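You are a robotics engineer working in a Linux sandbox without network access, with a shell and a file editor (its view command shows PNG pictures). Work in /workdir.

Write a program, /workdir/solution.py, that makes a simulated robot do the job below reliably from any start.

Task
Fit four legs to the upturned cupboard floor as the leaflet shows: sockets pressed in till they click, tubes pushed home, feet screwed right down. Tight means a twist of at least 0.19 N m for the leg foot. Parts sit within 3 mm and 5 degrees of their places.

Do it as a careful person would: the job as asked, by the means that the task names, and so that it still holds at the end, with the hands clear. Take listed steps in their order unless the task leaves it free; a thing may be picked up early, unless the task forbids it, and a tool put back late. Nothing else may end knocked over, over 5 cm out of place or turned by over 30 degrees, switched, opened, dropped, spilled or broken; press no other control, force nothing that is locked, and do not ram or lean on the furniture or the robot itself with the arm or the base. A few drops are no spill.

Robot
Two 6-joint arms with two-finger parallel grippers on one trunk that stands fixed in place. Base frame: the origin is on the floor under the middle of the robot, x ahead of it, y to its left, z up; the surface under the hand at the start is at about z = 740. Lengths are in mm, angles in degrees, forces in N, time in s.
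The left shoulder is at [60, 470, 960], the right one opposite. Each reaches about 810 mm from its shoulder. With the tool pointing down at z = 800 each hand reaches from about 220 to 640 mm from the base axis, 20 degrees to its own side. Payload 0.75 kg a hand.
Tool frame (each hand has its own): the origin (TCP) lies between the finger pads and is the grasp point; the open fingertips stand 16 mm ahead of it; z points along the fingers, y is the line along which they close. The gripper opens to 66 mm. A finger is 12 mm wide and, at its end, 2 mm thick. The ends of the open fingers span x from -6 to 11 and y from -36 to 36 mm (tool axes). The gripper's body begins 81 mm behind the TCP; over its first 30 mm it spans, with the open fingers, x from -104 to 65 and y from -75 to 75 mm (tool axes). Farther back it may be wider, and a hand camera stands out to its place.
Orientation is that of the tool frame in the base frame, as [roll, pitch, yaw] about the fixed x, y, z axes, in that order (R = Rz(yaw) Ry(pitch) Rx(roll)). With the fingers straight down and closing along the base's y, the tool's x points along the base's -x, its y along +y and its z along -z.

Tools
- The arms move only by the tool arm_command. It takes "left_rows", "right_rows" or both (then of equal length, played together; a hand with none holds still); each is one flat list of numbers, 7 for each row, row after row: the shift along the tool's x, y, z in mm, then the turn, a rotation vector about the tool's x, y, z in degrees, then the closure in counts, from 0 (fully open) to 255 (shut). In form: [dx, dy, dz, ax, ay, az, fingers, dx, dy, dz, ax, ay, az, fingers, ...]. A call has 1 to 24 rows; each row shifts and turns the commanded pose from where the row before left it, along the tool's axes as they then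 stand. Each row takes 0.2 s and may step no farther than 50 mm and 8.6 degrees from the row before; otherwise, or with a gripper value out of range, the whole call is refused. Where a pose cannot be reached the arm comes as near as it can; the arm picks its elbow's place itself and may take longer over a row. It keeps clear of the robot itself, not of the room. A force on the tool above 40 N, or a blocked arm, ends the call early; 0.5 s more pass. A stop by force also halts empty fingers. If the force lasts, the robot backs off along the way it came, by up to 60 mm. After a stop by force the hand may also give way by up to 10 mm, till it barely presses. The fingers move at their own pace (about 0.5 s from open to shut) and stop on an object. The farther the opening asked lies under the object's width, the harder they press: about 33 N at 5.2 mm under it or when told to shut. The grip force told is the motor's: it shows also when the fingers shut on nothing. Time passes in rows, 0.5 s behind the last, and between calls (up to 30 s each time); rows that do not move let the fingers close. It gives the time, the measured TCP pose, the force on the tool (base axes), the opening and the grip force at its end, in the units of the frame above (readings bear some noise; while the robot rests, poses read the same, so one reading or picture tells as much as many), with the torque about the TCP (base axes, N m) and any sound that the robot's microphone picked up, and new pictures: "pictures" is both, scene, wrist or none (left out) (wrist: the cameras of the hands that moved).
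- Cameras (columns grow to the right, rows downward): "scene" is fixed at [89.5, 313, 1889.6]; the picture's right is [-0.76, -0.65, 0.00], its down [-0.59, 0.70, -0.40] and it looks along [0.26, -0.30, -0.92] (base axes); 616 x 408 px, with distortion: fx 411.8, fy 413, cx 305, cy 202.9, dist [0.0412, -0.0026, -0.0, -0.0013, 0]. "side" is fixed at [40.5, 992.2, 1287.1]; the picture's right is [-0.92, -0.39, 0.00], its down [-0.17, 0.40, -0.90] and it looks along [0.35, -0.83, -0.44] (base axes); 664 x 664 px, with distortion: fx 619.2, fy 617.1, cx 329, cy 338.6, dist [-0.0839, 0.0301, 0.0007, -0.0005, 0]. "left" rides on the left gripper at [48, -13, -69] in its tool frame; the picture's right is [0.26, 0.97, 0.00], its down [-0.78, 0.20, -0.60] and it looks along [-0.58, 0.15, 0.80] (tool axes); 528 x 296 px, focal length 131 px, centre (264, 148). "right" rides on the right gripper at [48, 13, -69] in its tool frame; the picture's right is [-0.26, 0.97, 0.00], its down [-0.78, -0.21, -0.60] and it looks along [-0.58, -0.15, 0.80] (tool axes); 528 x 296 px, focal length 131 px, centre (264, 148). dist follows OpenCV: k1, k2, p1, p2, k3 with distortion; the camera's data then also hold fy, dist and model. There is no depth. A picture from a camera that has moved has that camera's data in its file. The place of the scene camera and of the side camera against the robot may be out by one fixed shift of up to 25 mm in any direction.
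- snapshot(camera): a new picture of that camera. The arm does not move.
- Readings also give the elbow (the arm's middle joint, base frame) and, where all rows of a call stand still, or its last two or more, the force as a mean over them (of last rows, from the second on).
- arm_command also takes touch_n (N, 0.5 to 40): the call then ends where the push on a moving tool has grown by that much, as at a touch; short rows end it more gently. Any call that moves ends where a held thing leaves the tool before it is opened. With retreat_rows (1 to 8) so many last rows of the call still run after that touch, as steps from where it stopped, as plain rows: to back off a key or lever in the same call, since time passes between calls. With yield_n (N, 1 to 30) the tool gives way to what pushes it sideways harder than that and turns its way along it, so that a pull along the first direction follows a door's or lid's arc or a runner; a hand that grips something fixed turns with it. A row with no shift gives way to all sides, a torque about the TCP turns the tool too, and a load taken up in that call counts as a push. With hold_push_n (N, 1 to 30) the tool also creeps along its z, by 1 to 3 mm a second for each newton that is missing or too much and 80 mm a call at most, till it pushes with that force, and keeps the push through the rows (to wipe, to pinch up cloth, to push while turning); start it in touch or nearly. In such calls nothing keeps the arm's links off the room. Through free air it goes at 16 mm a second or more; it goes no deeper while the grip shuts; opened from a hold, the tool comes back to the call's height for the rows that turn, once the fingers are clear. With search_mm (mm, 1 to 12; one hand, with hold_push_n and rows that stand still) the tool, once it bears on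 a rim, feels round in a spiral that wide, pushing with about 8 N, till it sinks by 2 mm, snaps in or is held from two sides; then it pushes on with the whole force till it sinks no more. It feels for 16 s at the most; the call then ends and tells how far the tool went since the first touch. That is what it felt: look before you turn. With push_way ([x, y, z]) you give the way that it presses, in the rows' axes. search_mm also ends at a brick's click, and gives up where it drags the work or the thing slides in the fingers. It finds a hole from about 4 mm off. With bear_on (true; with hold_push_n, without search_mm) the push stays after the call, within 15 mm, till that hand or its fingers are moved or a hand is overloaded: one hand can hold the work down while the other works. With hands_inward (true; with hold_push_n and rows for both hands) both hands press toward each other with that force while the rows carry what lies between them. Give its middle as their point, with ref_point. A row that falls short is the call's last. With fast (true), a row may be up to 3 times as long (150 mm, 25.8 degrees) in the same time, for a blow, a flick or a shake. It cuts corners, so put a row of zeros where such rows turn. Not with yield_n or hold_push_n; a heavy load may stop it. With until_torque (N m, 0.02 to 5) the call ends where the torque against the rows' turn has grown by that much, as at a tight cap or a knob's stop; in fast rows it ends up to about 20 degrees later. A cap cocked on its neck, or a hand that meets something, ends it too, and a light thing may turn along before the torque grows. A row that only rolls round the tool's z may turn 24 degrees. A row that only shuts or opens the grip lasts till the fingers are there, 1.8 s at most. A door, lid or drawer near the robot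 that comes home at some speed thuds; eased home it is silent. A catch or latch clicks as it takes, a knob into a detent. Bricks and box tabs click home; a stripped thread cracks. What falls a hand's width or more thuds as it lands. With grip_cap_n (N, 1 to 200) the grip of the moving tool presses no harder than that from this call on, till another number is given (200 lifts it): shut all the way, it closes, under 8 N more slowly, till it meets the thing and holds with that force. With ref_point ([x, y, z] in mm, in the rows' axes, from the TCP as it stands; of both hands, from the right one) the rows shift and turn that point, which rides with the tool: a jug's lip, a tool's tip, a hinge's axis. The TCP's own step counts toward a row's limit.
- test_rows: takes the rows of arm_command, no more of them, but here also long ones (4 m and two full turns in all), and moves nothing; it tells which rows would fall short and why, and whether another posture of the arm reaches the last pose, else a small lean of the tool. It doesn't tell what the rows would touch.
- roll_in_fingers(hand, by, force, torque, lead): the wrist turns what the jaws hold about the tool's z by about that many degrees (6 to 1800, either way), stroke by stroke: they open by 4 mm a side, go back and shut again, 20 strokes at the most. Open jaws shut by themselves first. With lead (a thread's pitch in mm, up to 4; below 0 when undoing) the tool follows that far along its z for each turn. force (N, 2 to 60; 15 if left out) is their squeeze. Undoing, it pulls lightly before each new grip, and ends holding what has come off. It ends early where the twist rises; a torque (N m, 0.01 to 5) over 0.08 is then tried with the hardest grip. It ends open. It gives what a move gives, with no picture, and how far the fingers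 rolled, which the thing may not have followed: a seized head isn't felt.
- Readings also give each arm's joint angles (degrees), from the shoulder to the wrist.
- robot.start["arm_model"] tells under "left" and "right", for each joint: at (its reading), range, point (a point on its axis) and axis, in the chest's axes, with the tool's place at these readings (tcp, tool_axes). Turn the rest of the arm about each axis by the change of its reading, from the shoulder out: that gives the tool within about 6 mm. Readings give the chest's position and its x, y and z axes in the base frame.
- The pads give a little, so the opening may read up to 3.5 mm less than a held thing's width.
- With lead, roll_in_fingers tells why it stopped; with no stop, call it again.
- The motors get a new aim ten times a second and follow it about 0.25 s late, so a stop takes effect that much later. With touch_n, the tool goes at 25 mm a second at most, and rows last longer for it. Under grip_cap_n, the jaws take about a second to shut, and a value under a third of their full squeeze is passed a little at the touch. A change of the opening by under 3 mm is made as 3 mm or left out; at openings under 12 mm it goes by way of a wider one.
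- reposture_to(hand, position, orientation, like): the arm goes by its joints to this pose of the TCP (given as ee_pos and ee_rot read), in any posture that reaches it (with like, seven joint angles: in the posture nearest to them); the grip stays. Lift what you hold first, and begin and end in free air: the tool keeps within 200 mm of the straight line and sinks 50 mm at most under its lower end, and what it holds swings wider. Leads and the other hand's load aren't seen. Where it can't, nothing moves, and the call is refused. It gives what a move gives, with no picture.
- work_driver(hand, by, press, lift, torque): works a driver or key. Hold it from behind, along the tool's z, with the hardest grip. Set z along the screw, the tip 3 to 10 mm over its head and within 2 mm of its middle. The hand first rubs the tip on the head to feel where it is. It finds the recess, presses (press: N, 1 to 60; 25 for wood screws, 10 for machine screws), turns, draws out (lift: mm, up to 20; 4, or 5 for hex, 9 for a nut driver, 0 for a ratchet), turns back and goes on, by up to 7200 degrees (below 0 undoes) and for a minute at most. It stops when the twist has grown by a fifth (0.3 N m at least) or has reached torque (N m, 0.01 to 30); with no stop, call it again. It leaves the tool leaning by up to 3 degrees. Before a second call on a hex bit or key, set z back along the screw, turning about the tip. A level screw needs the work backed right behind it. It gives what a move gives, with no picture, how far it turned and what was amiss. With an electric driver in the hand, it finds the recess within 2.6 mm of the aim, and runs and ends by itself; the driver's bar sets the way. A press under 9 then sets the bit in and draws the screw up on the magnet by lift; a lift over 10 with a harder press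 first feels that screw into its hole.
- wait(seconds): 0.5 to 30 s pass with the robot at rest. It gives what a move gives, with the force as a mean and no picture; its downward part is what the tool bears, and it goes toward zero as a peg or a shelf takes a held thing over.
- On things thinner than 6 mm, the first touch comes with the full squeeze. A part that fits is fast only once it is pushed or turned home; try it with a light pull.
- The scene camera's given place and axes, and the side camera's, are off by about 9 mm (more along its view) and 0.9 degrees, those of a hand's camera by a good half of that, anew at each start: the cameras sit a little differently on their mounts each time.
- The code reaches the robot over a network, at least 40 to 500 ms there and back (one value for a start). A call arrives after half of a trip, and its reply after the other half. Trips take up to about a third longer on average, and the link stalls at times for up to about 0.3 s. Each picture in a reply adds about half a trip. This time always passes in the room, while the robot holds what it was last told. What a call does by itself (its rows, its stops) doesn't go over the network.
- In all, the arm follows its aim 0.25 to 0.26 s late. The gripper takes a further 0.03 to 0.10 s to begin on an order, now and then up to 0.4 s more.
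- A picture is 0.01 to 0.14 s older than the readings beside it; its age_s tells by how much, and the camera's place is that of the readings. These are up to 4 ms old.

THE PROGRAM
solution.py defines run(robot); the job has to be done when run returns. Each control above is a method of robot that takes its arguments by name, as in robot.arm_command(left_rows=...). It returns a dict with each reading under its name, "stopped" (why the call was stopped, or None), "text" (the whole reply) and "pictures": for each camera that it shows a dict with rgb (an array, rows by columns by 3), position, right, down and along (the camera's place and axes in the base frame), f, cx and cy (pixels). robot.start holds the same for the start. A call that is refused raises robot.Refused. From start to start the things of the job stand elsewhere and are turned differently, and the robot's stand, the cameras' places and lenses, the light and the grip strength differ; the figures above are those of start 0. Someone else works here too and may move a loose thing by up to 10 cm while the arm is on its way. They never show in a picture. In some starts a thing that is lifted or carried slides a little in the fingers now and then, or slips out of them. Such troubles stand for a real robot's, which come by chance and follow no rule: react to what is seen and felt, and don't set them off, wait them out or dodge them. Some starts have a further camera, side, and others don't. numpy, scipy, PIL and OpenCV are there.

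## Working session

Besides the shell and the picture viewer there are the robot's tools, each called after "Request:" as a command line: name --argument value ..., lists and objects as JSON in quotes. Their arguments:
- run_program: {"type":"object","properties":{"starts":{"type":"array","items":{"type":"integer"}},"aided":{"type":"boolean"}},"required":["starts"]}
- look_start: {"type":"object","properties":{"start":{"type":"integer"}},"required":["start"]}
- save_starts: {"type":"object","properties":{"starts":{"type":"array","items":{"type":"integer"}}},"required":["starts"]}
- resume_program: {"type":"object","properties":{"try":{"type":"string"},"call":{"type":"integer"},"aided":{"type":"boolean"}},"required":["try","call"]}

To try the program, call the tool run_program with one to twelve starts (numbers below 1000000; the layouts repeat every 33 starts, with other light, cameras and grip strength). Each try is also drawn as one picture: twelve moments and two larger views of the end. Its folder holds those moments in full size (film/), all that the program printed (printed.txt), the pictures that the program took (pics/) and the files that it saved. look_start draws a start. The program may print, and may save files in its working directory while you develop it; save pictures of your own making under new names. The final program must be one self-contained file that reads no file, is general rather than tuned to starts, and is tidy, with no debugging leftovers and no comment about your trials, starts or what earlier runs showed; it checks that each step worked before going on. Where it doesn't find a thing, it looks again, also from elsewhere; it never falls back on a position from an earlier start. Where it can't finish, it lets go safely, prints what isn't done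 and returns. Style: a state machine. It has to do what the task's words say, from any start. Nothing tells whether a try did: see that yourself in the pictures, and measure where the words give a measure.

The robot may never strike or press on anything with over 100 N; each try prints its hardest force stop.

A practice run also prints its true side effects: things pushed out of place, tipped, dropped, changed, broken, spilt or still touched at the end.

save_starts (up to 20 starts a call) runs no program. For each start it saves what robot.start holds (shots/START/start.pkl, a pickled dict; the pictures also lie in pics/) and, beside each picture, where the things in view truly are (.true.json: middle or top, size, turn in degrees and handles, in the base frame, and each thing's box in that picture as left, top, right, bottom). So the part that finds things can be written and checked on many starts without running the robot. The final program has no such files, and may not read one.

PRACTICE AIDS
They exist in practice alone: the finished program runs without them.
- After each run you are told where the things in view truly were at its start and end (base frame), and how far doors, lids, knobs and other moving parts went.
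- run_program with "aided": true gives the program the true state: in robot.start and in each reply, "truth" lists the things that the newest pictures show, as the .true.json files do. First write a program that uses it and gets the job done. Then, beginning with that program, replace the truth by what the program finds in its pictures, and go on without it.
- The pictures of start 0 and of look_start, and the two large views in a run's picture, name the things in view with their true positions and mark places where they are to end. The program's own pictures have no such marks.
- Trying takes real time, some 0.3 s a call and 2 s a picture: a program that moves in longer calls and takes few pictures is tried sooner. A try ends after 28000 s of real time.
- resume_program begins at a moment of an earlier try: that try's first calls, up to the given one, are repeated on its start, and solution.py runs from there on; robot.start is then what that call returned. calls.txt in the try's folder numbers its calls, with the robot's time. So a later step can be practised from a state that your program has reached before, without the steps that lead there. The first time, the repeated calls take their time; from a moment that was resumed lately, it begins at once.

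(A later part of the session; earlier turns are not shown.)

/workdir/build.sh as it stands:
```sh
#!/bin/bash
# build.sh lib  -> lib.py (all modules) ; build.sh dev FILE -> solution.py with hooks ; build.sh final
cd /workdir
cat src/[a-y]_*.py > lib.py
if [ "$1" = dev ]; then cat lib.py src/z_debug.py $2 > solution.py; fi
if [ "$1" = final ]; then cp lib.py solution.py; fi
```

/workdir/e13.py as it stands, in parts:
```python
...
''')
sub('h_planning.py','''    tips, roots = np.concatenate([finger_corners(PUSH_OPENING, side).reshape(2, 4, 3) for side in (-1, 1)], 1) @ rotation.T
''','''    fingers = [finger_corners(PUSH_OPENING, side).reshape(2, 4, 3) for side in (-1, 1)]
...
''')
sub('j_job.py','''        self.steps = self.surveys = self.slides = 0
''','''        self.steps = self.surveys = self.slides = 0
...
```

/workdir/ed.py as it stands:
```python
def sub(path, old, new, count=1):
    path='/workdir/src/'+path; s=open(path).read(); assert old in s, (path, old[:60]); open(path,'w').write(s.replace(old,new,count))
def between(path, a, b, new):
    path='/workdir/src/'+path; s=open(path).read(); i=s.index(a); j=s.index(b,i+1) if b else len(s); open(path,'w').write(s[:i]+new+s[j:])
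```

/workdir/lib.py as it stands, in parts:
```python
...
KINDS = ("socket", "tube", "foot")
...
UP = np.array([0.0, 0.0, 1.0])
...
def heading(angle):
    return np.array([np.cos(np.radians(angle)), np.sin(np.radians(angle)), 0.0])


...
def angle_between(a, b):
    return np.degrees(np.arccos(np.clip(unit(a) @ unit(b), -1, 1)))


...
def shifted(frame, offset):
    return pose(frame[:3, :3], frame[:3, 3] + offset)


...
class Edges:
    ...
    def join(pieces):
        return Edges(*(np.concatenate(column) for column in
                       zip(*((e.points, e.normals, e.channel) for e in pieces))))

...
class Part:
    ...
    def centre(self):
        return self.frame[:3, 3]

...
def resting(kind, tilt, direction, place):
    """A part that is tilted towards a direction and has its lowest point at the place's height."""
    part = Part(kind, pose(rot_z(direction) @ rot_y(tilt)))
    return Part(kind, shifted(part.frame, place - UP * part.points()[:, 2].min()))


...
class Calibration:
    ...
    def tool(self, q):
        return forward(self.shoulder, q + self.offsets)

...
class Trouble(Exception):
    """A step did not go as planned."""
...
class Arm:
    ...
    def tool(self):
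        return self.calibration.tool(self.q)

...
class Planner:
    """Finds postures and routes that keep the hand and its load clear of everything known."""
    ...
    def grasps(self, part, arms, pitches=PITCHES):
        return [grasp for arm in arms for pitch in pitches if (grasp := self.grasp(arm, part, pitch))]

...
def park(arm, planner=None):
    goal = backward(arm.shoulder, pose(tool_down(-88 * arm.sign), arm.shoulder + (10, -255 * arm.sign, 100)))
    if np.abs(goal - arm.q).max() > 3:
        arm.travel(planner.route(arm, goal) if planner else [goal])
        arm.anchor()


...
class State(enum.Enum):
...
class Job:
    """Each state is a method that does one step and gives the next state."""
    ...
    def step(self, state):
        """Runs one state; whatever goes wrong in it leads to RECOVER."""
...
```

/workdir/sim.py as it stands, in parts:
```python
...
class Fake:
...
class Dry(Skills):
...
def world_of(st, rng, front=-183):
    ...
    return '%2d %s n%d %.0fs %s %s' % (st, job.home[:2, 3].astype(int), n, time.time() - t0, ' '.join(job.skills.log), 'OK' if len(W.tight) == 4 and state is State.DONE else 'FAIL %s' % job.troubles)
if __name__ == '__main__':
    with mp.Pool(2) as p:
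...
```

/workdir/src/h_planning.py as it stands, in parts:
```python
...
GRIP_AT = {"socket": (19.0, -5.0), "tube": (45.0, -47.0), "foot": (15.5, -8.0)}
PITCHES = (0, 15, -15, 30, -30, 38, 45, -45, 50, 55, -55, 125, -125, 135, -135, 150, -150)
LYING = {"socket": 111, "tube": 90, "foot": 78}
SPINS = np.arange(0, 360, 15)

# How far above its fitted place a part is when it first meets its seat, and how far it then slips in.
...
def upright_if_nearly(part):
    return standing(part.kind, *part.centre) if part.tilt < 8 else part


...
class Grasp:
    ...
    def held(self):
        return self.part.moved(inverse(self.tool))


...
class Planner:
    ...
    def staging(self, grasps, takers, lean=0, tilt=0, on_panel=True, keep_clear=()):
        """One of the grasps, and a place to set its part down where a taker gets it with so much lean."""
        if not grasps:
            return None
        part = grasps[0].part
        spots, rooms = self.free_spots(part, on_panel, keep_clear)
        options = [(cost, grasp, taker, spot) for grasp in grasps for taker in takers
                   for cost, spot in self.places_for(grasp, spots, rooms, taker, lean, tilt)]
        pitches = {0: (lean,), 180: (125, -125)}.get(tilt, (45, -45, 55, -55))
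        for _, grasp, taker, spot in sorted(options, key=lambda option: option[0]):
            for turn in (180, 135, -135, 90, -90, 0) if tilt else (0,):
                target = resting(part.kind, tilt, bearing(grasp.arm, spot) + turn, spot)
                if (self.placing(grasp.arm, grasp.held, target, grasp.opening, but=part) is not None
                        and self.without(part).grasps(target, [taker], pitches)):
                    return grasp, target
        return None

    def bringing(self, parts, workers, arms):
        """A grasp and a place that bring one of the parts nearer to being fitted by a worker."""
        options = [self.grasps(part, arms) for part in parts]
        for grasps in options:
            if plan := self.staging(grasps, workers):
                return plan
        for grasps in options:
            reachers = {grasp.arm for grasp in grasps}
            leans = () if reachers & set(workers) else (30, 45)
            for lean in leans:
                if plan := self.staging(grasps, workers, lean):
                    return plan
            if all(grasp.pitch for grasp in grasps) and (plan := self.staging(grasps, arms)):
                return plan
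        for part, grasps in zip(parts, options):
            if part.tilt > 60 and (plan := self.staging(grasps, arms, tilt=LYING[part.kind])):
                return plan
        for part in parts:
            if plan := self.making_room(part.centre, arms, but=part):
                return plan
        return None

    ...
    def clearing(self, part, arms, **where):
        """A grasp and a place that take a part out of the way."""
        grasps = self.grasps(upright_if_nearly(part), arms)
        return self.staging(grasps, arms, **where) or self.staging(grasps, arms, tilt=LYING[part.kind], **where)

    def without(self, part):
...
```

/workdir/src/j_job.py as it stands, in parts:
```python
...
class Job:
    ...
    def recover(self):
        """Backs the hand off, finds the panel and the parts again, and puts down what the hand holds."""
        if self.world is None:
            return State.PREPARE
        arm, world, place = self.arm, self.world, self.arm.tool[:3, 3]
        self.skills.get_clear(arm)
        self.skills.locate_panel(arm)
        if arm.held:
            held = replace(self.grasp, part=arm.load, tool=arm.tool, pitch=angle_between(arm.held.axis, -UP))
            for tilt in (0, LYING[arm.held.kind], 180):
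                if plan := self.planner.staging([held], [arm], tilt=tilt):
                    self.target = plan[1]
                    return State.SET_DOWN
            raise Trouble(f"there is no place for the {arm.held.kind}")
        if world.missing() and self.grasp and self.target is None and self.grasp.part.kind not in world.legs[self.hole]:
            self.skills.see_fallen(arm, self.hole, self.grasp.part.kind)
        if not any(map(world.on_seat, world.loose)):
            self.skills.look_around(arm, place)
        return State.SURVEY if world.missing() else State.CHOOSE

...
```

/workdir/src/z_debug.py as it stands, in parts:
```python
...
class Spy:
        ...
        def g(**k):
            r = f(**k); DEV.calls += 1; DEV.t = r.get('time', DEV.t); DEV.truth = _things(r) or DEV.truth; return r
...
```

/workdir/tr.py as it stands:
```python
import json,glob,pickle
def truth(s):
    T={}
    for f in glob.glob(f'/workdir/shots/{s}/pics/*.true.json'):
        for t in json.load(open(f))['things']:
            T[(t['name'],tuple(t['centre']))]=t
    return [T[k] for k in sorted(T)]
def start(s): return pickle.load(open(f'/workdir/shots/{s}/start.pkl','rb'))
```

```bash
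cd /workdir && cat src/a_geometry.py src/b_kinematics.py | head -200; sed -n 1,110p src/d_parts.py
```

```text
"""Fits four legs (socket, tube, foot) to an upturned cupboard floor with two soft arms.

The scene camera maps the table, the hand cameras calibrate the arms on the panel and guide
every grasp and insertion, and a state machine works through the steps of the leaflet.
Lengths are in mm, angles in degrees, forces in N; poses are 4 x 4 matrices in the base frame.
"""
import collections
import contextlib
import enum
import functools
import itertools
from dataclasses import dataclass, field, replace

import cv2
import numpy as np
from scipy.ndimage import map_coordinates
from scipy.optimize import least_squares
from scipy.spatial.transform import Rotation

# ---------------------------------------------------------------------------------------------
# Sizes of the things
# ---------------------------------------------------------------------------------------------

TABLE_Z = 740.0
BOARD_Z = 758.0
LIP_Z = 776.0
RACK_Z = 756.0

# The panel's frame has its origin in the middle of the board's top, with the lip towards -y.
BOARD_HALF = np.array([130.0, 200.0])
LIP_WIDTH = 22.0
HOLE_RADIUS = 7.7
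HOLES = np.array([[-85.0, 145.0], [-85.0, -145.0], [85.0, 145.0], [85.0, -145.0]])

# Each part is a stack of cylinders (radius, from, to) along its axis, from its middle; a hole is a disc.
SHAPES = {
    "hole": np.array([[HOLE_RADIUS, -0.1, 0.1]]),
    "socket": np.array([[7.0, -20.5, -7.5], [29.0, -7.5, -2.5], [20.0, -2.5, 20.5]]),
    "tube": np.array([[15.0, -60.0, -37.0], [17.0, -37.0, 60.0]]),
    "foot": np.array([[21.5, -20.5, 10.5], [28.0, 10.5, 20.5]]),
}
BORE_RADIUS, BORE_TOP = 15.8, 18.5
KINDS = ("socket", "tube", "foot")
FITTED_Z = {"hole": BOARD_Z, "socket": 765.5, "tube": 823.0, "foot": 878.0}

UP = np.array([0.0, 0.0, 1.0])


# ---------------------------------------------------------------------------------------------
# Geometry
# ---------------------------------------------------------------------------------------------

def unit(v):
    v = np.asarray(v, float)
    return v / (np.linalg.norm(v, axis=-1, keepdims=True) + 1e-12)


def heading(angle):
    return np.array([np.cos(np.radians(angle)), np.sin(np.radians(angle)), 0.0])


CIRCLE = np.array([heading(angle) for angle in np.arange(0, 360, 7.5)])


def rot_z(angle):
    c, s = np.cos(np.radians(angle)), np.sin(np.radians(angle))
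    return np.array([[c, -s, 0.0], [s, c, 0.0], [0.0, 0.0, 1.0]])


def rot_y(angle):
    c, s = np.cos(np.radians(angle)), np.sin(np.radians(angle))
    return np.array([[c, 0.0, s], [0.0, 1.0, 0.0], [-s, 0.0, c]])


def from_rotvec(vector):
    return cv2.Rodrigues(np.radians(np.asarray(vector, float)))[0]


def to_rotvec(rotation):
    return Rotation.from_matrix(rotation).as_rotvec(degrees=True)


def angle_between(a, b):
    return np.degrees(np.arccos(np.clip(unit(a) @ unit(b), -1, 1)))


def turn_onto(a, b):
    """The least rotation that takes direction a to direction b."""
    normal = np.cross(a, b)
    if np.linalg.norm(normal) < 1e-9:
        normal = np.cross(a, [1.0, 0.1, 0.0])
    return from_rotvec(unit(normal) * angle_between(a, b))


def pose(rotation=None, position=(0, 0, 0)):
    matrix = np.eye(4)
    if rotation is not None:
        matrix[:3, :3] = rotation
    matrix[:3, 3] = position
    return matrix


def inverse(frame):
    return pose(frame[:3, :3].T, -frame[:3, :3].T @ frame[:3, 3])


def transform(frame, points):
    return np.asarray(points, float) @ frame[:3, :3].T + frame[:3, 3]


def shifted(frame, offset):
    return pose(frame[:3, :3], frame[:3, 3] + offset)


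def about(pivot, rotation, offset=0.0):
    """The motion that turns about a pivot and then shifts."""
    return pose(rotation, pivot - rotation @ pivot + offset)


def yaw_of(frame):
    return np.degrees(np.arctan2(frame[1, 0], frame[0, 0]))


def flat_pose(x, y, z, yaw):
    return pose(rot_z(yaw), (x, y, z))


def box_corners(low, high):
    return np.array(list(itertools.product(*zip(low, high))), float)


# ---------------------------------------------------------------------------------------------
# Arm kinematics and the shape of the hand
# ---------------------------------------------------------------------------------------------

UPPER_ARM, FOREARM, WRIST_TO_TCP = 305.85, 300.0, 199.72
ELBOW_OFFSET = 11.27
FULL_OPENING = 66.0
FINGERTIP_Z = 15.5


def forward(shoulder, q):
    """The tool's pose at these joint angles."""
    plane = rot_z(q[0])
    forearm = plane @ rot_y(q[1] + q[2])
    tool = forearm @ rot_z(q[3]) @ rot_y(q[4]) @ rot_z(q[5])
    elbow = shoulder + plane @ rot_y(q[1] + ELBOW_OFFSET)[:, 2] * UPPER_ARM
    return pose(tool, elbow + forearm[:, 2] * FOREARM + tool[:, 2] * WRIST_TO_TCP)


def backward(shoulder, tool):
    """The joint angles for a tool pose, elbow up; a pose out of reach gives a straight arm."""
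    wrist = tool[:3, 3] - tool[:3, 2] * WRIST_TO_TCP - shoulder
    swing = np.degrees(np.arctan2(wrist[1], wrist[0]))
    cosine = (wrist @ wrist - UPPER_ARM ** 2 - FOREARM ** 2) / (2 * UPPER_ARM * FOREARM)
    bend = np.arccos(np.clip(cosine, -1, 1))
    lift = np.degrees(np.arctan2(np.hypot(wrist[0], wrist[1]), wrist[2])
                      - np.arctan2(FOREARM * np.sin(bend), UPPER_ARM + FOREARM * np.cos(bend)))
    bend = np.degrees(bend)
    rest = (rot_z(swing) @ rot_y(lift + bend)).T @ tool[:3, :3]
    hand = np.degrees([np.arctan2(rest[1, 2], rest[0, 2]), np.arccos(np.clip(rest[2, 2], -1, 1)),
                       np.arctan2(rest[2, 1], -rest[2, 0])])
    return np.array([swing, lift - ELBOW_OFFSET, bend + ELBOW_OFFSET, *hand])


def joint_torques(shoulder, q, force):
    """The joint torques (N m) with which the tool exerts a force."""
    here = forward(shoulder, q)[:3, 3]
    moved = np.array([forward(shoulder, q + step)[:3, 3] for step in np.eye(6) * 0.01])
    return (moved - here) @ force / np.radians(0.01) / 1000


def tool_down(azimuth, lean=0.0):
    """Fingers down, tips leaning towards the azimuth, the camera on the other side."""
    return rot_z(azimuth) @ rot_y(180.0 - lean)


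def finger_corners(opening, side, margin=0.0):
    """The corners of one finger in the tool's frame."""
    inner = opening / 2 - margin
    corners = []
    for z, x_low, x_high, thickness in ((FINGERTIP_Z + margin, -5, 6, 3), (-62, -27, 29, 27)):
        for x in (x_low - margin, x_high + margin):
            corners += [(x, side * y, z) for y in (inner, inner + thickness + 2 * margin)]
    return np.array(corners, float)


RAIL = box_corners((-40, -76, -110), (30, 76, -76))


# ---------------------------------------------------------------------------------------------
# The parts
# ---------------------------------------------------------------------------------------------

@dataclass(eq=False)
class Part:
    """A socket, tube or foot; its frame's z runs along its axis, upward when it is fitted."""
    kind: str
    frame: np.ndarray

    @property
    def centre(self):
        return self.frame[:3, 3]

    @property
    def axis(self):
        return self.frame[:3, 2]

    @property
    def tilt(self):
        return angle_between(self.axis, UP)

    def moved(self, motion):
        return Part(self.kind, motion @ self.frame)

    def flipped(self):
        return Part(self.kind, self.frame @ pose(rot_y(180)))

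    def solids(self, margin=0.0):
        """For each of its cylinders, points around both ends."""
        return [transform(self.frame, np.vstack([CIRCLE[::2] * (radius + margin) + UP * z
                                                 for z in (low - margin, high + margin)]))
                for radius, low, high in SHAPES[self.kind]]

    def points(self):
        return np.vstack(self.solids())

    def distance(self, points):
        """How far points are from the part's surface; negative inside."""
        local = transform(inverse(self.frame), points)
        radius, low, high = SHAPES[self.kind].T
        sideways = np.hypot(local[..., 0], local[..., 1])[..., None] - radius
        lengthways = np.maximum(low - local[..., 2:], local[..., 2:] - high)
        outside = np.hypot(np.maximum(sideways, 0), np.maximum(lengthways, 0))
        return np.min(outside + np.minimum(np.maximum(sideways, lengthways), 0), axis=-1)

    def covers(self, view, pixels):
        """Whether the rays of these pixels meet the part."""
        origin = transform(inverse(self.frame), view.eye)
        rays = view.rays(pixels) @ self.frame[:3, :3]
        radius, low, high = SHAPES[self.kind].T
        flat = np.sum(rays[:, :2] ** 2, 1, keepdims=True) + 1e-12
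        nearest = -(rays[:, :2] @ origin[:2])[:, None] / flat
        square = nearest ** 2 - (origin[:2] @ origin[:2] - radius ** 2) / flat
        half = np.sqrt(np.maximum(square, 0))
        ends = (np.stack([low, high])[:, None] - origin[2]) / (rays[:, 2:] + 1e-12)
        return np.any(np.maximum(nearest - half, ends.min(0)) < np.minimum(nearest + half, ends.max(0)), axis=1)

    def edges(self, view, busy):
        """The part's outline and, from near by, the edge of a socket's bore, which shows how it leans."""
        mouth = UP * BORE_TOP
        eye = transform(inverse(self.frame), view.eye) - mouth
        if self.kind != "socket" or angle_between(eye, UP) > 65 or np.linalg.norm(eye) > 2.1 * view.focal[0]:
            return self.outline(view, busy)
        points = transform(self.frame, mouth + CIRCLE * BORE_RADIUS)
        bore = Edges.along(view, points, np.cross(UP, CIRCLE) @ self.frame[:3, :3].T,
                           view.project(points) - view.project(transform(self.frame, mouth)), BLACK, busy)
        return Edges.join([self.outline(view, busy), bore])

    def outline(self, view, busy):
        """The part's outline against a lighter background."""
        eye = transform(inverse(self.frame), view.eye)
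        away, towards = np.hypot(eye[0], eye[1]), np.degrees(np.arctan2(eye[1], eye[0]))
        points, tangents, middles = [], [], []
        for radius, low, high in SHAPES[self.kind]:
            count = len(points)
            for z in (low, high):
                points.append(CIRCLE * radius + UP * z)
                tangents.append(np.cross(UP, CIRCLE))
            if away > radius:
                heights = np.arange(low + 1.5, high, 3.0)[:, None] * UP
                for side in (-1, 1):
                    points.append(radius * heading(towards + side * np.degrees(np.arccos(radius / away))) + heights)
                    tangents.append(np.tile(UP, (len(heights), 1)))
            middles += [np.tile(UP * (low + high) / 2, (len(p), 1)) for p in points[count:]]
        points, middles = (transform(self.frame, np.vstack(p)) for p in (points, middles))
        edges = Edges.along(view, points, np.vstack(tangents) @ self.frame[:3, :3].T,
                            view.project(points) - view.project(middles), RED, busy)
        pixels = view.project(edges.points)
        return edges.only(~self.covers(view, pixels + 0.4 * edges.normals)
                          & ~self.covers(view, pixels + 2.0 * edges.normals))


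def standing(kind, x, y, z):
    return Part(kind, pose(None, (x, y, z)))


def resting(kind, tilt, direction, place):
    """A part that is tilted towards a direction and has its lowest point at the place's height."""
    part = Part(kind, pose(rot_z(direction) @ rot_y(tilt)))
    return Part(kind, shifted(part.frame, place - UP * part.points()[:, 2].min()))


def motion_between(old, new):
    """The least motion that takes one pose of a part to another."""
    return about(old.centre, turn_onto(old.axis, new.axis), new.centre - old.centre)
```

```bash
cd /workdir && cat > t41.py <<'E'
from sim import *
rows = []
for st in range(33):
    W = world_of(st, np.random.default_rng(st))
    for p in W.loose:
        d = min(np.linalg.norm(p.centre[:2] - (60, s * 470)) for s in (1, -1))
        rows.append((p.kind, d, st, *p.centre))
for k in KINDS:
    d = np.array([r[1] for r in rows if r[0] == k]); print(k, len(d), np.percentile(d, [0, 10, 25, 50, 75, 90, 95, 100]).round())
    print(sorted([(int(r[1]), r[2], int(r[3]), int(r[4])) for r in rows if r[0] == k])[-6:])
    print(sorted([(int(r[1]), r[2], int(r[3]), int(r[4])) for r in rows if r[0] == k])[:4])
E
python3 t41.py; ls runs/042_start49; grep -il "moved\|someone" runs/04[12]_*/*.txt | head -30
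```

```text
socket 132 [248. 288. 359. 431. 531. 629. 664. 727.]
[(677, 31, 722, 324), (680, 9, 721, 309), (685, 8, 722, 293), (708, 0, 758, 349), (709, 27, 752, 314), (727, 24, 739, 209)]
[(247, 3, 296, 395), (255, 7, 287, 352), (257, 13, 317, 458), (259, 20, 287, 345)]
tube 132 [254. 350. 400. 474. 558. 662. 683. 713.]
[(685, 30, 715, -268), (691, 17, 709, -230), (692, 1, 721, -264), (707, 9, 758, -352), (710, 19, 716, -198), (712, 3, 731, -230)]
[(254, 28, 307, -409), (273, 1, 283, -311), (280, 11, 287, -306), (296, 18, 287, -280)]
foot 132 [244. 290. 335. 402. 499. 579. 664. 723.]
[(667, 16, 705, -300), (670, 15, 647, -145), (678, 2, 733, 380), (687, 27, 649, -115), (715, 23, 735, -234), (723, 13, 765, 308)]
[(243, 18, 303, 451), (250, 20, 309, 497), (260, 14, 319, 500), (262, 22, 321, 446)]
calls.txt
dev.pkl
film
film.png
log.txt
pics
printed.txt
solution.py
```

```bash
cd /workdir && sed -n 110,240p src/d_parts.py; cat src/f_survey.py
```

```text
def outline_of(things):
    return [solid for thing in things for solid in thing.solids()]


def align_part(views, part, others, spread, reaches, axes=np.eye(3), floor=-np.inf):
    """Fits a part's outline, leaving out what is sunk in a floor or has other dark things by it."""
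    busy = {id(view): view.blocked | view.mask(others, grow=3) for view in views}

    def outline(view, frame):
        edges = Part(part.kind, frame).edges(view, busy[id(view)])
        return edges.only(edges.points[:, 2] > floor - 3)

    return align(views, outline, part.frame, part.centre, spread, reaches, axes)


# ---------------------------------------------------------------------------------------------
# What is known of the table and the things on it
# ---------------------------------------------------------------------------------------------

@dataclass(eq=False)
class Box:
    """A block between two corners in a frame."""
    frame: np.ndarray
    low: np.ndarray
    high: np.ndarray

    def solids(self, margin=0.0):
        return [transform(self.frame, box_corners(np.subtract(self.low, margin), np.add(self.high, margin)))]

    def distance(self, points):
        local = transform(inverse(self.frame), points)
        beyond = np.maximum(self.low - local, local - self.high)
        return np.linalg.norm(np.maximum(beyond, 0), axis=-1) + np.minimum(beyond.max(-1), 0)

    def lies_under(self, points, margin=0.0):
        local = transform(inverse(self.frame), points)
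        return np.maximum(self.low - local, local - self.high)[..., :2].max(-1) < margin


# The robot's own deck, with the room above it that its arms will not enter.
ROBOT_DECK = Box(pose(), (-250, -650, 700), (174, 650, 862))


def board_of(panel):
    return Box(panel, (*-BOARD_HALF, TABLE_Z - BOARD_Z), (*BOARD_HALF, 0.0))


def lip_of(panel):
    x, y = BOARD_HALF
    return Box(panel, (-x, -y - LIP_WIDTH, TABLE_Z - BOARD_Z), (x, -y, LIP_Z - BOARD_Z))


@dataclass
class World:
    """The panel's pose, the table's outline, the fixed things, and the loose and fitted parts.

    strokes counts the turns given to each foot, seated and tight hold the legs whose feet have got
    so far, mishaps the tool poses at which something went wrong, and toppled the kinds of parts that
    had to be stood up again.
    """
    panel: np.ndarray
    table: np.ndarray
    racks: list = field(default_factory=list)
    leaflets: list = field(default_factory=list)
    loose: list = field(default_factory=list)
    legs: list = field(default_factory=lambda: [[] for _ in HOLES])
    strokes: collections.Counter = field(default_factory=collections.Counter)
    seated: set = field(default_factory=set)
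    tight: set = field(default_factory=set)
    mishaps: list = field(default_factory=list)
    toppled: set = field(default_factory=set)

    def hole(self, index, z=BOARD_Z):
        return transform(self.panel, (*HOLES[index], z - BOARD_Z))

    def corner_way(self, index):
        """The direction from a hole to its corner of the panel."""
        return self.panel[:3, :3] @ unit((*np.sign(HOLES[index]), 0.0))

    def on_seat(self, part):
        """Whether a loose part stands in or on a seat."""
        return part.tilt < 15 and any(np.linalg.norm((part.centre - self.hole(k))[:2]) < 7 for k in range(len(HOLES)))

    def like(self, part):
        """The loose part that is about where and as this one is, or None."""
        for other in self.loose:
            if (other.kind == part.kind and np.linalg.norm(other.centre - part.centre) < 12
                    and angle_between(other.axis, part.axis) < 12):
                return other
        return None

    def missing(self):
        """How many parts are not accounted for."""
        counts = collections.Counter(part.kind for part in self.parts())
        return sum(max(0, len(HOLES) - counts[kind]) for kind in KINDS)

    def tasks(self):
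        """What is still to be done, as (kind, hole), in the order of the leaflet."""
        return [(kind, hole) for kind in KINDS for hole, leg in enumerate(self.legs)
                if kind not in leg or (kind == "foot" and hole not in self.tight)]

    def fitted(self):
        return [standing(kind, *self.hole(index, FITTED_Z[kind]))
                for index, leg in enumerate(self.legs) for kind in leg]

    def blocks(self):
        return [board_of(self.panel), lip_of(self.panel), ROBOT_DECK] + self.racks + self.leaflets

    def parts(self, but=None):
        """All parts, but for the one that is at the place of the given part."""
        return [part for part in self.fitted() + self.loose
                if but is None or np.linalg.norm(part.centre - but.centre) >= 15]

    def inside_table(self, points):
        """How far points are inside the table's outline."""
        along = unit(np.roll(self.table, -1, 0) - self.table)
        inward = np.cross(UP, along)
        return np.min(np.asarray(points) @ inward.T - np.sum(inward * self.table, 1), axis=-1)

    def floor(self, point):
        """The height of the surface under a point."""
        if board_of(self.panel).lies_under(point):
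            return BOARD_Z
        return RACK_Z if any(rack.lies_under(point) for rack in self.racks) else TABLE_Z


# ---------------------------------------------------------------------------------------------
# Mapping the table
# ---------------------------------------------------------------------------------------------

RACK_HALF = np.array([165.0, 27.0])
TABLE_TRIM = 10.0
LEAFLET_HALF_WIDTH, LEAFLET_LENGTH, LEAFLET_LEAN = 210.0, 328.0, 36.0


def find_panel(view):
    """The panel's Fit in a fixed camera's picture; the camera's own error is still in it."""
    rough = search_panel(view, flat_pose(450, 0, BOARD_Z, 0), 300, 30)
    return align([view], lambda v, frame: panel_edges(v, frame, v.blocked), rough, rough[:3, 3],
                 (1, 1, 5, 20, 20, 15), (4, 3, 2, 2))


def levelled(frame):
    return flat_pose(frame[0, 3], frame[1, 3], BOARD_Z, yaw_of(frame))


def coolness(view, panel):
    """How much bluer than the table top around the panel each pixel is."""
    warmth = view.log[..., 0] - view.log[..., 2]
    grid = level_grid(shifted(panel, UP * (TABLE_Z - BOARD_Z)), (-130, 130), (-560, 560), 10.0)
    beside = np.abs(transform(inverse(panel), grid)[..., 1]) > 350
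    return np.nanmedian(view.from_above(warmth, grid)[beside]) - warmth


def find_table(view, panel):
    """The corners of the table top: from the panel outwards, where its colour first changes."""
    def extent(frame):
        grid = level_grid(frame, (0, 900), (-250, 250), 4.0)
        colours = np.ma.masked_invalid(np.stack([view.from_above(view.log[..., k], grid) for k in range(3)], -1))
        profile = np.ma.median(colours, axis=1).filled(-9.0)
        steps = np.abs(profile[3:] - profile[:-3]).max(1)
        first = np.argmax(np.r_[steps, 1.0] > 0.15)
        return 4.0 * (first + np.argmax(np.r_[steps, 1.0][first:first + 4]) + 1.5)

    top = shifted(panel, UP * (TABLE_Z - BOARD_Z))
    left, right = (side * (380 + extent(top @ flat_pose(90, side * 380, 0, side * 90))) for side in (1, -1))
    front = -110 - max(extent(top @ flat_pose(-110, y, 0, 180)) for y in (right + 180, 0, left - 180))
    back = 250 + max(extent(top @ flat_pose(250, y, 0, 0)) for y in (right + 180, left - 180))
    return transform(top, [(front, right, 0), (back, right, 0), (back, left, 0), (front, left, 0)])


def find_racks(view, world):
    """The two wooden strips that hold parts."""
    def template(x, y):
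        def within(margin):
            return (np.abs(x) < RACK_HALF[0] + margin) & (np.abs(y) < RACK_HALF[1] + margin)
        return [1.0 * within(0) - 1.0 * (within(15) & ~within(0))]

    grid = level_grid(shifted(world.panel, UP * (RACK_Z - BOARD_Z)), (-300, 400), (-600, 600), 3.0)
    wood = np.clip((view.from_above(coolness(view, world.panel), grid) + 0.15) / -0.1, -1, 1)
    red = view.from_above(view.log[..., 0], grid)
    wood[(red < np.nanpercentile(red, 70) - 0.6) | (world.inside_table(grid) < 5)] = 0
    racks = []
    for _ in range(2):
        for block in [board_of(world.panel), lip_of(world.panel)] + racks:
            wood[block.lies_under(grid, 8)] = -1
        score, middle, angle = best_match([wood], grid, template, (-4, -2, 0, 2, 4))
        if score > 6000:
            frame = pose(world.panel[:3, :3] @ rot_z(angle), middle)
            racks.append(Box(frame, (*-RACK_HALF, TABLE_Z - RACK_Z), (*RACK_HALF, 0.0)))
    return racks


def find_leaflets(view, world):
    """The leaflet, a white sheet that leans back on its stand; a list of one or none."""
    white = np.clip((coolness(view, world.panel) - 0.05) / 0.04, -1, 1)
    across, up = np.meshgrid(np.arange(-232.5, 233, 15), np.arange(-22.5, 200, 15))
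    depth = np.minimum(LEAFLET_HALF_WIDTH - np.abs(across), up)
    sheet, inside = np.stack([np.zeros_like(up), across, up], -1)[depth < 25], depth[depth < 25] > 0
    weights = np.where(inside, 1 / inside.sum(), -1 / (~inside).sum())
    feet = level_grid(shifted(world.panel, UP * (TABLE_Z - BOARD_Z)), (140, 400), (-400, 400), 10.0).reshape(-1, 3)
    best = (0.4, None)
    for yaw in np.arange(-24, 25, 3) + yaw_of(world.panel):
        rotation = rot_z(yaw) @ rot_y(LEAFLET_LEAN)
        scores = view.sample(white, view.project(feet[:, None] + sheet @ rotation.T), 0.0) @ weights
        if scores.max() > best[0]:
            best = (scores.max(), pose(rotation, feet[np.argmax(scores)]))
    if best[1] is None:
        return []
    return [Box(best[1], (0.0, -LEAFLET_HALF_WIDTH, 0.0), (10.0, LEAFLET_HALF_WIDTH, LEAFLET_LENGTH))]


def map_table(view, panel):
    world = World(panel, find_table(view, panel))
    world.racks = find_racks(view, world)
    world.leaflets = find_leaflets(view, world)
    return world


# ---------------------------------------------------------------------------------------------
# Finding loose parts
# ---------------------------------------------------------------------------------------------

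# The ways in which a part can rest: kind, tilt, number of directions tried, and how readily it is believed.
RESTING = [("socket", 0, 1, 1.0), ("socket", 30, 8, 0.96), ("socket", 111, 8, 0.88), ("socket", 180, 1, 0.9),
           ("tube", 0, 1, 1.0), ("tube", 90, 24, 0.9),
           ("foot", 0, 1, 1.0), ("foot", 78, 8, 0.9), ("foot", 180, 1, 0.9)]
BELIEF_IN_KNOWN = 1.08
NEARBY = level_grid(pose(), (-45, 46), (-45, 46), 1.5).reshape(-1, 3)


def darkness(view, plain):
    """How much darker each pixel is than the smooth brightness of the plain surfaces."""
    y, x = (np.indices(view.size) - view.centre[::-1, None, None]) / view.size[1]
    basis = np.stack([np.ones_like(x), x, y, x * x + y * y, (x * x + y * y) ** 2], -1)
    terms, red = basis[plain][::7], view.log[..., 0][plain][::7]
    bright = red >= np.percentile(red, 35)
    for _ in range(5):
        weights = np.linalg.solve(terms[bright].T @ terms[bright] + np.diag([0, 1, 1, 0.03, 0.03]),
                                  terms[bright].T @ red[bright])
        bright = red - terms @ weights > -0.15
    return basis @ weights - view.log[..., 0]


def visible(view, part):
    """The share of a part that is in the picture and not behind the hand."""
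    return np.mean(view.sample(view.blocked, view.project(part.points()), 1.0) == 0)


class Sight:
    """How much each pixel of a view speaks for (+) or against (-) a loose part; 0 where it cannot tell."""

    def __init__(self, view, world):
        self.view, self.world = view, world
        board, lip = board_of(world.panel), lip_of(world.panel)
        wood = view.mask(outline_of([board] + world.racks)) > 0
        top = (view.mask([world.table] + board.solids()) > 0) & (view.mask(outline_of(world.leaflets)) == 0)
        self.telling = (view.blocked | view.mask(outline_of([lip] + world.fitted()), grow=2)) == 0
        self.dark, self.evidence = np.zeros(view.size), np.zeros(view.size, np.float32)
        bare = top & self.telling & ~wood
        if bare.sum() < 300:
            self.telling[:] = False
            return
        self.dark = darkness(view, top & self.telling)
        warmth = view.log[..., 0] - view.log[..., 2]
        cool = np.median(warmth[bare & (self.dark <= np.median(self.dark[bare]) + 0.1)]) - warmth
        evidence = np.clip((self.dark + 2 * np.clip(cool, -0.4, 0.2) - np.where(wood, 0.2, 0.4)) / 0.2, -1.5, 1)
        self.evidence[self.telling] = np.where(top, evidence, np.minimum(evidence, 0.2) / 2)[self.telling]

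    def sharpness(self, points):
        """Pixels per mm at these points; 0 where they are not seen."""
        seen = self.view.sample(self.telling.astype(np.uint8), self.view.project(points), 0.0)
        return seen * self.view.focal[0] / np.linalg.norm(points - self.view.eye, axis=-1)

    def silhouette(self, part):
        floor = self.world.floor(part.centre)
        return self.view.mask([np.maximum(solid, (-np.inf, -np.inf, floor)) for solid in part.solids()])

    def pixel_area(self, point):
        local = self.view.local((*point[:2], LIP_Z))
        return max(local[2], 1.0) ** 3 / np.linalg.norm(local) / self.view.focal[0] ** 2

    def score(self, part, seed):
        """The area (mm^2) that the part explains, less if it has the wrong look."""
        return cv2.sumElems(self.evidence * self.silhouette(part))[0] * self.pixel_area(seed) * self.likeness(part)

    def likeness(self, part):
        """A weight that is lower where grey looks black, or a flat end hollow, or the other way round."""
        facing = part.axis @ unit(self.view.eye - part.centre)
        end = UP * SHAPES[part.kind][-1, 2] * np.sign(facing) * (1.0 if abs(facing) > 0.6 else 0.3)
        disc = np.vstack([CIRCLE[::3] * radius for radius in (3, 6, 9, 12)])
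        shades = self.view.from_above(self.dark, transform(part.frame, disc + end))
        if not np.isfinite(shades).all():
            return 0.9
        light, middle, deep = np.percentile(shades, (10, 50, 95))
        if part.kind == "tube":
            return np.interp(middle, (0.65, 1.0), (1.0, 0.7))
        weight = np.interp(middle, (0.5, 0.8), (0.7, 1.0))
        if abs(facing) < 0.6:
            return weight * 0.95
        hollow = np.interp(deep - light, (0.08, 0.2), (0.0, 1.0))
        opening_seen = (facing > 0) == (part.kind == "socket")
        return weight * (0.85 + 0.15 * (hollow if opening_seen else 1 - hollow))

    def gains(self, part, offsets):
        """The evidence that the part would cover if it were shifted by each of the offsets."""
        mask = self.silhouette(part)
        x, y, width, height = cv2.boundingRect(mask)
        if not width:
            return 0.0
        shifts = np.clip(self.view.project(part.centre + offsets) - self.view.project(part.centre), -60, 60)
        pad = int(np.abs(shifts).max()) + 2
        window = np.pad(self.evidence, pad)[y:y + height + 2 * pad, x:x + width + 2 * pad]
        match = cv2.matchTemplate(window, mask[y:y + height, x:x + width].astype(np.float32), cv2.TM_CCORR)
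        return self.view.sample(match, shifts + pad) * self.pixel_area(part.centre)

    def erase(self, part):
        np.minimum(self.evidence, 0, out=self.evidence, where=self.view.mask(part.solids(), grow=1) > 0)


def known_at(world, seed):
    return [part for part in world.loose if np.linalg.norm((part.centre - seed)[:2]) < 45]


def guesses_at(world, seed):
    """Parts in all resting poses at the seed, each with the belief that it gets."""
    floor = world.floor(seed)
    kinds = [kind for kind in KINDS if not all(kind in leg for leg in world.legs)] or KINDS
    for kind, tilt, count, belief in (way for way in RESTING if way[0] in kinds):
        sunk = floor == RACK_Z and tilt == 0 and kind != "foot"
        for direction in np.arange(count) * 360 / count:
            yield resting(kind, tilt, direction, np.array([*seed[:2], TABLE_Z if sunk else floor])), belief
    for part in known_at(world, seed):
        yield part, BELIEF_IN_KNOWN


def explain(sights, world, seed):
    """The part that best explains the patch at the seed, and the area that it explains."""
    def slide(part, distance):
        offsets = NEARBY[np.linalg.norm(NEARBY, axis=1) <= distance]
        gains = sum(sight.gains(part, offsets) for sight in sights) - np.linalg.norm(offsets, axis=1)
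        return Part(part.kind, shifted(part.frame, offsets[np.argmax(gains)]))

    def score(part):
        return np.mean([sight.score(part, seed) for sight in sights])

    def plausibility(part):
        blocks = [lip_of(world.panel)] + [board_of(world.panel)] * (world.floor(part.centre) != BOARD_Z)
        return np.interp(min(block.distance(part.points()).min() for block in blocks), (-9, -4), (0.6, 1.0))

    guesses = [(slide(part, 45 if part.kind == "tube" else 20), belief) for part, belief in guesses_at(world, seed)]
    guesses.sort(key=lambda guess: -guess[1] * plausibility(guess[0]) * score(guess[0]))
    results = []
    for part, belief in guesses[:7]:
        tilt = 8.0 if 10 < part.tilt < 170 else 2.0
        fit = align_part([sight.view for sight in sights], slide(part, 10), outline_of([lip_of(world.panel)]),
                         (tilt, tilt, tilt, 5, 5, 2), (5, 4, 3, 2), floor=world.floor(part.centre))
        part = Part(part.kind, fit.frame)
        if any(other.kind == part.kind and abs(other.tilt - part.tilt) < 12 for other in known_at(world, seed)):
            belief = BELIEF_IN_KNOWN
        results.append((part, belief * plausibility(part) * (0.6 + 0.4 * fit.share) * score(part)))
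    part, area = max(results, key=lambda result: result[1])
    # The ends of a tube look much alike, so what is known of them is kept.
    if any(other.kind == part.kind == "tube" and other.axis @ part.axis < -0.9 for other in known_at(world, seed)):
        part = part.flipped()
    return part, area


def find_parts(views, world, middle, radius):
    """Explains the dark patches within a radius by loose parts, the plainest patch first."""
    sights = [Sight(view, world) for view in views]
    grid = level_grid(pose(None, (*middle[:2], LIP_Z - 5)), (-radius, radius), (-radius, radius), 4.0)
    untried = (np.linalg.norm((grid - middle)[..., :2], axis=-1) < radius) & (world.inside_table(grid) > -25)
    points = grid[untried]
    pixels, weights = [s.view.project(points) for s in sights], np.array([s.sharpness(points) ** 2 for s in sights])
    found, level, inside = [], np.zeros(untried.shape), untried.copy()
    while len(found) < 16:
        layers = [sight.view.sample(sight.evidence, at, 0.0) for sight, at in zip(sights, pixels)]
        level[inside] = np.clip(np.sum(weights * layers, 0) / (weights.sum(0) + 1e-3), -0.3, 1)
        strength = np.where(untried, cv2.GaussianBlur(level, (0, 0), 2.2), 0)
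        if strength.max() < 0.35:
            break
        seed = grid[np.unravel_index(np.argmax(strength), strength.shape)]
        untried &= np.linalg.norm(grid - seed, axis=-1) > 15
        around = seed + np.vstack([CIRCLE[::4] * 35, CIRCLE[::4] * 20 + UP * 60])
        sharpness = [np.mean(values) * np.mean(values > 0) ** 3 for values in (s.sharpness(around) for s in sights)]
        sharpest = [sights[k] for k in np.argsort(sharpness)[-3:] if sharpness[k] >= 0.5 * max(sharpness)]
        part, area = explain(sharpest, world, seed)
        if area > 600 and all(other.distance(part.centre) > 8 for other in found):
            found.append(part)
            for sight in sights:
                sight.erase(part)
    return found


def update_parts(views, world, middle, radius):
    """Replaces what is known of the loose parts within a radius by what the views show plainly."""
    def seen(part):
        return max(visible(view, part) for view in views)

    found = [part for part in find_parts(views, world, middle, radius + 25) if seen(part) > 0.7]
    world.loose = found + [part for part in world.loose
                           if (np.linalg.norm((part.centre - middle)[:2]) > radius or seen(part) < 0.8)
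                           and all(other.distance(part.centre) > 8 for other in found)]
```

```bash
cd /workdir && cat > far.py <<'E'
"""Planner dry run for one part at many places and in many resting poses."""
from sim import *
def case(a):
    kind, tilt, direction, dist, brg = a
    job = Job(Fake(16)); W = job.world = world_of(16, np.random.default_rng(0)); job.home = W.panel
    W.panel = shifted(W.panel, (-90, 0, 0)); W.leaflets = []
    job.skills = Dry(W); job.skills.log = []; job.skills.home = W.panel; job.planner = job.skills.planner
    k = KINDS.index(kind); W.legs = [list(KINDS[:k + 1]) for _ in range(4)]; W.legs[3] = list(KINDS[:k]); W.tight = {0, 1, 2} if k == 2 else set()
    place = np.array([60, 470, 0.]) + dist * heading(brg) + UP * 740
    W.loose = [resting(kind, tilt, brg + direction, place)]
    for arm in job.arms: park(arm)
    state = State.CHOOSE; t0 = time.time()
    while state not in (State.DONE, State.RECOVER) and job.steps < 24 and kind not in W.legs[3]: state = job.step(state)
    return (len([l for l in job.skills.log if not l.startswith('slide')]) if kind in W.legs[3] else 0), job.skills.log, time.time() - t0
POSES = [('socket', 0, 0), ('foot', 0, 0), ('tube', 0, 0)] + [('socket', 30, d) for d in range(0, 360, 45)] + [('tube', 90, d) for d in (0, 45, 90, 180)] + [('foot', 78, d) for d in (0, 45, 90, 180)] + [('socket', 111, d) for d in (0, 45, 90, 180)] + [('foot', 180, 0), ('socket', 180, 0)]
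DISTS = [200, 240, 300, 560, 600, 640, 680, 710, 740, 760, 780]
if __name__ == '__main__':
    print(' ' * 18, DISTS)
    with mp.Pool(2) as p:
        for pose_ in POSES[slice(*map(int, sys.argv[1:]))] if sys.argv[1:] else POSES:
            r = p.map(case, [(*pose_, d, -5) for d in DISTS]); print('%-18s' % ('%s %d %d' % pose_), ' '.join('%4s' % (x[0] or '-') for x in r), ' %.0fs' % max(x[2] for x in r), flush=True)
E
time OMP_NUM_THREADS=1 python3 far.py
```

```text
                   [200, 240, 300, 560, 600, 640, 680, 710, 740, 760, 780]
socket 0 0            2    2    2    2    2    2    2    2    -    -    -  1s
foot 0 0              2    2    2    2    2    2    2    2    -    -    -  1s
tube 0 0              2    2    2    2    2    2    2    2    2    -    -  1s
socket 30 0           2    2    2    2    2    2    -    -    -    -    -  1s
socket 30 45          2    2    2    2    2    2    2    -    -    -    -  1s
socket 30 90          2    2    2    2    2    2    2    2    -    -    -  1s
socket 30 135         2    2    2    2    2    2    2    2    -    -    -  1s
socket 30 180         2    2    2    2    2    2    2    2    -    -    -  1s
socket 30 225         2    2    2    2    2    2    2    2    -    -    -  0s
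socket 30 270         2    2    2    2    2    2    2    2    -    -    -  0s
socket 30 315         2    2    2    2    2    2    2    -    -    -    -  0s
tube 90 0             2    2    2    -    -    -    3    3    3    -    -  1s
tube 90 45            2    2    2    3    3    3    3    -    -    -    -  1s
tube 90 90            2    2    2    2    -    -    -    -    -    -    -  1s
tube 90 180           3    3    3    -    -    -    2    2    2    2    -  1s
foot 78 0             2    2    2    -    -    3    3    3    -    -    -  1s
foot 78 45            2    2    2    3    3    3    3    -    -    -    -  1s
foot 78 90            2    2    2    2    2    -    -    -    -    -    -  2s
foot 78 180           3    3    -    2    2    2    2    2    2    -    -  2s
socket 111 0          -    -    -    -    -    -    -    -    -    -    -  5s
socket 111 45         -    -    -    -    -    -    -    -    -    -    -  8s
socket 111 90         -    -    -    -    -    -    -    -    -    -    -  8s
socket 111 180        -    -    -    -    -    -    -    -    -    -    -  9s
foot 180 0            -    -    -    -    -    -    -    -    -    -    -  1s
socket 180 0          -    -    -    -    -    -    -    -    -    -    -  4s
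real	2m12.042s
user	3m49.163s
sys	0m1.003s
```

```bash
cd /workdir && grep -H "TROUBLE.*slip\|TROUBLE.*left the\|TROUBLE.*leaves" runs/*/log.txt | cut -c1-170; echo; ls runs | wc -l; for d in runs/*/; do n=$(wc -l < $d/calls.txt 2>/dev/null); [ "$n" -gt 600 ] && echo -n "$(basename $d) "; done; echo; grep -h "TROUBLE" runs/04[12]*/log.txt | sort | uniq -c | sort -rn | cut -c1-150
```

```text
runs/039_start4/log.txt:!!! TROUBLE stopped in row 4 (left hand): the held thing left the tool; the commanded pose is now the measured one
runs/041_start3/log.txt:!!! TROUBLE stopped in row 5 (right hand): the held thing left the tool; the commanded pose is now the measured one

98
029_start0 029_start19 030_start13 032_start0 032_start18 032_start19 032_start28 032_start8 032_start9 033_start0 033_start18 033_start19 033_start8 033_start9 034_start0 035_start0 036_start0 037_start0 038_start0 039_start10 039_start15 039_start20 039_start23 039_start26 039_start28 039_start30 039_start4 039_start5 039_start8 041_start14 041_start16 041_start26 041_start29 041_start3 041_start32 041_start4 041_start6 041_start7 041_start8 041_start9 042_start12 042_start33 042_start34 042_start35 042_start44 042_start46 042_start50 042_start51 042_start52 042_start54 042_start55 
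      6 !!! TROUBLE no socket can be reached
      6 !!! TROUBLE no loose socket is in sight
      3 !!! TROUBLE the left arm does not get to its place
      2 !!! TROUBLE the fingers did not close on the socket as they should
      1 !!! TROUBLE the fingers did not close on the foot as they should
      1 !!! TROUBLE stopped in row 5 (right hand): the held thing left the tool; the commanded pose is now the measured one
```

```bash
cd /workdir && cat > t42.py <<'E'
from far import *
for a in [('tube', 90, 0, 600, -5), ('tube', 90, 90, 640, -5), ('foot', 78, 0, 600, -5), ('foot', 78, 180, 300, -5), ('socket', 111, 0, 300, -5), ('foot', 180, 0, 300, -5), ('socket', 180, 0, 300, -5), ('socket', 0, 0, 740, -5)]:
    r = case(a); print(a, r[1][:7])
E
OMP_NUM_THREADS=1 python3 t42.py
```

```text
('tube', 90, 0, 600, -5) []
('tube', 90, 90, 640, -5) []
('foot', 78, 0, 600, -5) []
('foot', 78, 180, 300, -5) []
('socket', 111, 0, 300, -5) []
('foot', 180, 0, 300, -5) []
('socket', 180, 0, 300, -5) []
('socket', 0, 0, 740, -5) []
```

```bash
cd /workdir && cat > t43.py <<'E'
from far import *
import lib
lib.PITCHES = ALL = tuple(range(-170, 171, 10))
for kind, tilt, direction, dist, brg in [('tube', 90, 0, 600, -5), ('tube', 90, 90, 640, -5), ('foot', 78, 0, 600, -5), ('foot', 78, 180, 300, -5), ('socket', 111, 0, 300, -5), ('socket', 111, 180, 450, -5), ('socket', 111, 90, 450, -5), ('foot', 180, 0, 300, -5), ('foot', 180, 0, 450, -5), ('socket', 180, 0, 450, -5), ('socket', 0, 0, 740, -5)]:
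    job = Job(Fake(16)); W = job.world = world_of(16, np.random.default_rng(0)); W.panel = shifted(W.panel, (-90, 0, 0)); W.leaflets = []
    P = Planner(W); part = resting(kind, tilt, brg + direction, np.array([60, 470, 0.]) + dist * heading(brg) + UP * 740); W.loose = [part]
    print(kind, tilt, direction, dist, part.centre.round(), [(g.pitch, round(angle_between(g.tool[:3, 2], -UP))) for g in P.grasps(part, job.arms[:1], ALL)])
E
OMP_NUM_THREADS=1 python3 t43.py
```

```text
tube 90 0 600 [658. 418. 757.] [(100, 10), (120, 30)]
tube 90 90 640 [698. 414. 757.] []
foot 78 0 600 [658. 418. 765.] [(-110, 35), (-90, 19), (90, 12), (100, 22), (110, 32), (120, 44)]
foot 78 180 300 [359. 444. 765.] [(-110, 32), (-100, 22), (-90, 12), (-80, 2), (-70, 8), (-60, 23), (60, 23), (70, 16), (80, 15), (90, 19), (120, 44)]
socket 111 0 300 [359. 444. 766.] [(-130, 23), (-120, 16), (-110, 14), (-100, 18), (80, 31), (90, 21), (100, 11), (110, 1), (120, 9), (130, 23)]
socket 111 180 450 [508. 431. 766.] [(-140, 29), (-130, 19), (-120, 9), (-110, 1), (-100, 11), (100, 18), (110, 14), (120, 16), (130, 23), (140, 31)]
socket 111 90 450 [508. 431. 766.] [(-140, 29), (-130, 19), (-120, 9), (-110, 1), (-100, 11), (-90, 21), (-80, 31), (-70, 41), (80, 31), (90, 21), (100, 11), (110, 1), (120, 9), (130, 19), (140, 29), (150, 39), (160, 49)]
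foot 180 0 300 [359. 444. 760.] [(-170, 10), (-160, 20), (-150, 30), (-140, 40), (-130, 50), (140, 40), (150, 30), (160, 20), (170, 10)]
foot 180 0 450 [508. 431. 760.] [(-170, 10), (-160, 20), (-150, 30), (-140, 40), (-130, 50), (140, 40), (150, 30), (160, 20), (170, 10)]
socket 180 0 450 [508. 431. 760.] [(-170, 10), (-160, 20), (-150, 30), (-140, 40), (-130, 50), (140, 40), (150, 30), (160, 20), (170, 10)]
socket 0 0 740 [797. 406. 760.] []
```

```bash
cd /workdir && cp -r src src_bak_ctx3 && cat > e14.py <<'E'
from ed import *
sub('h_planning.py', '''PITCHES = (0, 15, -15, 30, -30, 38, 45, -45, 50, 55, -55, 125, -125, 135, -135, 150, -150)
LYING = {"socket": 111, "tube": 90, "foot": 78}
SPINS = np.arange(0, 360, 15)
''', '''PITCHES = (0, 15, -15, 30, -30, 38, 45, -45, 50, 55, -55, 62, 70, -70, 80, 90, -90, 110, 125, -130, 140, 150, -150)
SPINS = np.arange(0, 360, 15)

# The tilts at which a part can be set down, and for each the pitches of the grasps that then right it further.
TILTS = {"socket": (0, 30, 111, 180), "tube": (0, 90), "foot": (0, 88, 180)}
RIGHTING = {30: (30, 45, -30), 88: (45, 55, -45), 90: (45, 55, -45, -55), 111: (80, -70), 180: (140, -130)}
''')
sub('h_planning.py', '''        pitches = {0: (lean,), 180: (125, -125)}.get(tilt, (45, -45, 55, -55))
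''', '''        pitches = RIGHTING.get(tilt, (lean,))
''')
sub('h_planning.py', '''    def bringing(self, parts, workers, arms):''', '''    def least_tilted(self, grasps, takers, most=180, **where):
        """The staging that leaves the part least tilted, or None."""
        tilts = [tilt for tilt in TILTS[grasps[0].part.kind] if tilt <= most] if grasps else ()
        return next(filter(None, (self.staging(grasps, takers, tilt=tilt, **where) for tilt in tilts)), None)

    def bringing(self, parts, workers, arms):''')
sub('h_planning.py', '''            if part.tilt > 60 and (plan := self.staging(grasps, arms, tilt=LYING[part.kind])):
''', '''            if part.tilt and (plan := self.least_tilted(grasps, arms, most=part.tilt + 20)):
''')
sub('h_planning.py', '''        grasps = self.grasps(upright_if_nearly(part), arms)
        return self.staging(grasps, arms, **where) or self.staging(grasps, arms, tilt=LYING[part.kind], **where)
''', '''        return self.least_tilted(self.grasps(upright_if_nearly(part), arms), arms, **where)
''')
sub('j_job.py', '''            for tilt in (0, LYING[arm.held.kind], 180):
                if plan := self.planner.staging([held], [arm], tilt=tilt):
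                    self.target = plan[1]
                    return State.SET_DOWN
            raise Trouble(f"there is no place for the {arm.held.kind}")
''', '''            if (plan := self.planner.least_tilted([held], [arm])) is None:
                raise Trouble(f"there is no place for the {arm.held.kind}")
            self.target = plan[1]
            return State.SET_DOWN
''')
E
python3 e14.py && ./build.sh lib && sed -i 's/DISTS = .*/DISTS = [200, 240, 300, 450, 560, 600, 640, 680, 710, 725, 735]/' far.py && time OMP_NUM_THREADS=1 python3 far.py
```

```text
                   [200, 240, 300, 450, 560, 600, 640, 680, 710, 725, 735]
socket 0 0            2    2    2    2    2    2    2    2    2    2    -  1s
foot 0 0              2    2    2    2    2    2    2    2    2    2    -  1s
tube 0 0              2    2    2    2    2    2    2    2    2    2    2  1s
socket 30 0           2    2    2    2    2    2    2    3    3    -    -  1s
socket 30 45          2    2    2    2    2    2    2    2    3    -    -  1s
socket 30 90          2    2    2    2    2    2    2    2    2    2    -  0s
socket 30 135         2    2    2    2    2    2    2    2    2    2    2  1s
socket 30 180         2    2    2    2    2    2    2    2    2    2    2  0s
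socket 30 225         2    2    2    2    2    2    2    2    2    2    2  0s
socket 30 270         2    2    2    2    2    2    2    2    2    2    -  1s
socket 30 315         2    2    2    2    2    2    2    2    3    -    -  1s
tube 90 0             2    2    2    3    -    -    -    3    3    3    3  1s
tube 90 45            2    2    2    3    3    3    3    3    -    -    -  1s
tube 90 90            2    2    2    2    2    -    -    -    -    -    -  1s
tube 90 180           -    3    3    3    3    3    3    2    2    2    2  1s
foot 78 0             2    2    2    2    3    3    3    3    3    3    -  2s
foot 78 45            2    2    2    2    3    3    3    3    -    -    -  1s
foot 78 90            2    2    2    2    2    2    3    -    -    -    -  2s
foot 78 180           3    3    3    2    2    2    2    2    2    -    2  1s
socket 111 0          3    3    3    4    4    4    4    4    4    -    -  1s
socket 111 45         3    3    3    3    4    4    4    4    -    -    -  1s
socket 111 90         3    3    3    3    3    4    4    -    -    -    -  1s
socket 111 180        4    4    4    4    4    4    4    4    3    3    -  1s
foot 180 0            3    3    3    3    3    3    3    3    3    -    -  2s
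socket 180 0          4    4    4    4    4    4    4    4    4    -    -  2s
real	1m31.983s
user	2m45.158s
sys	0m1.108s
```

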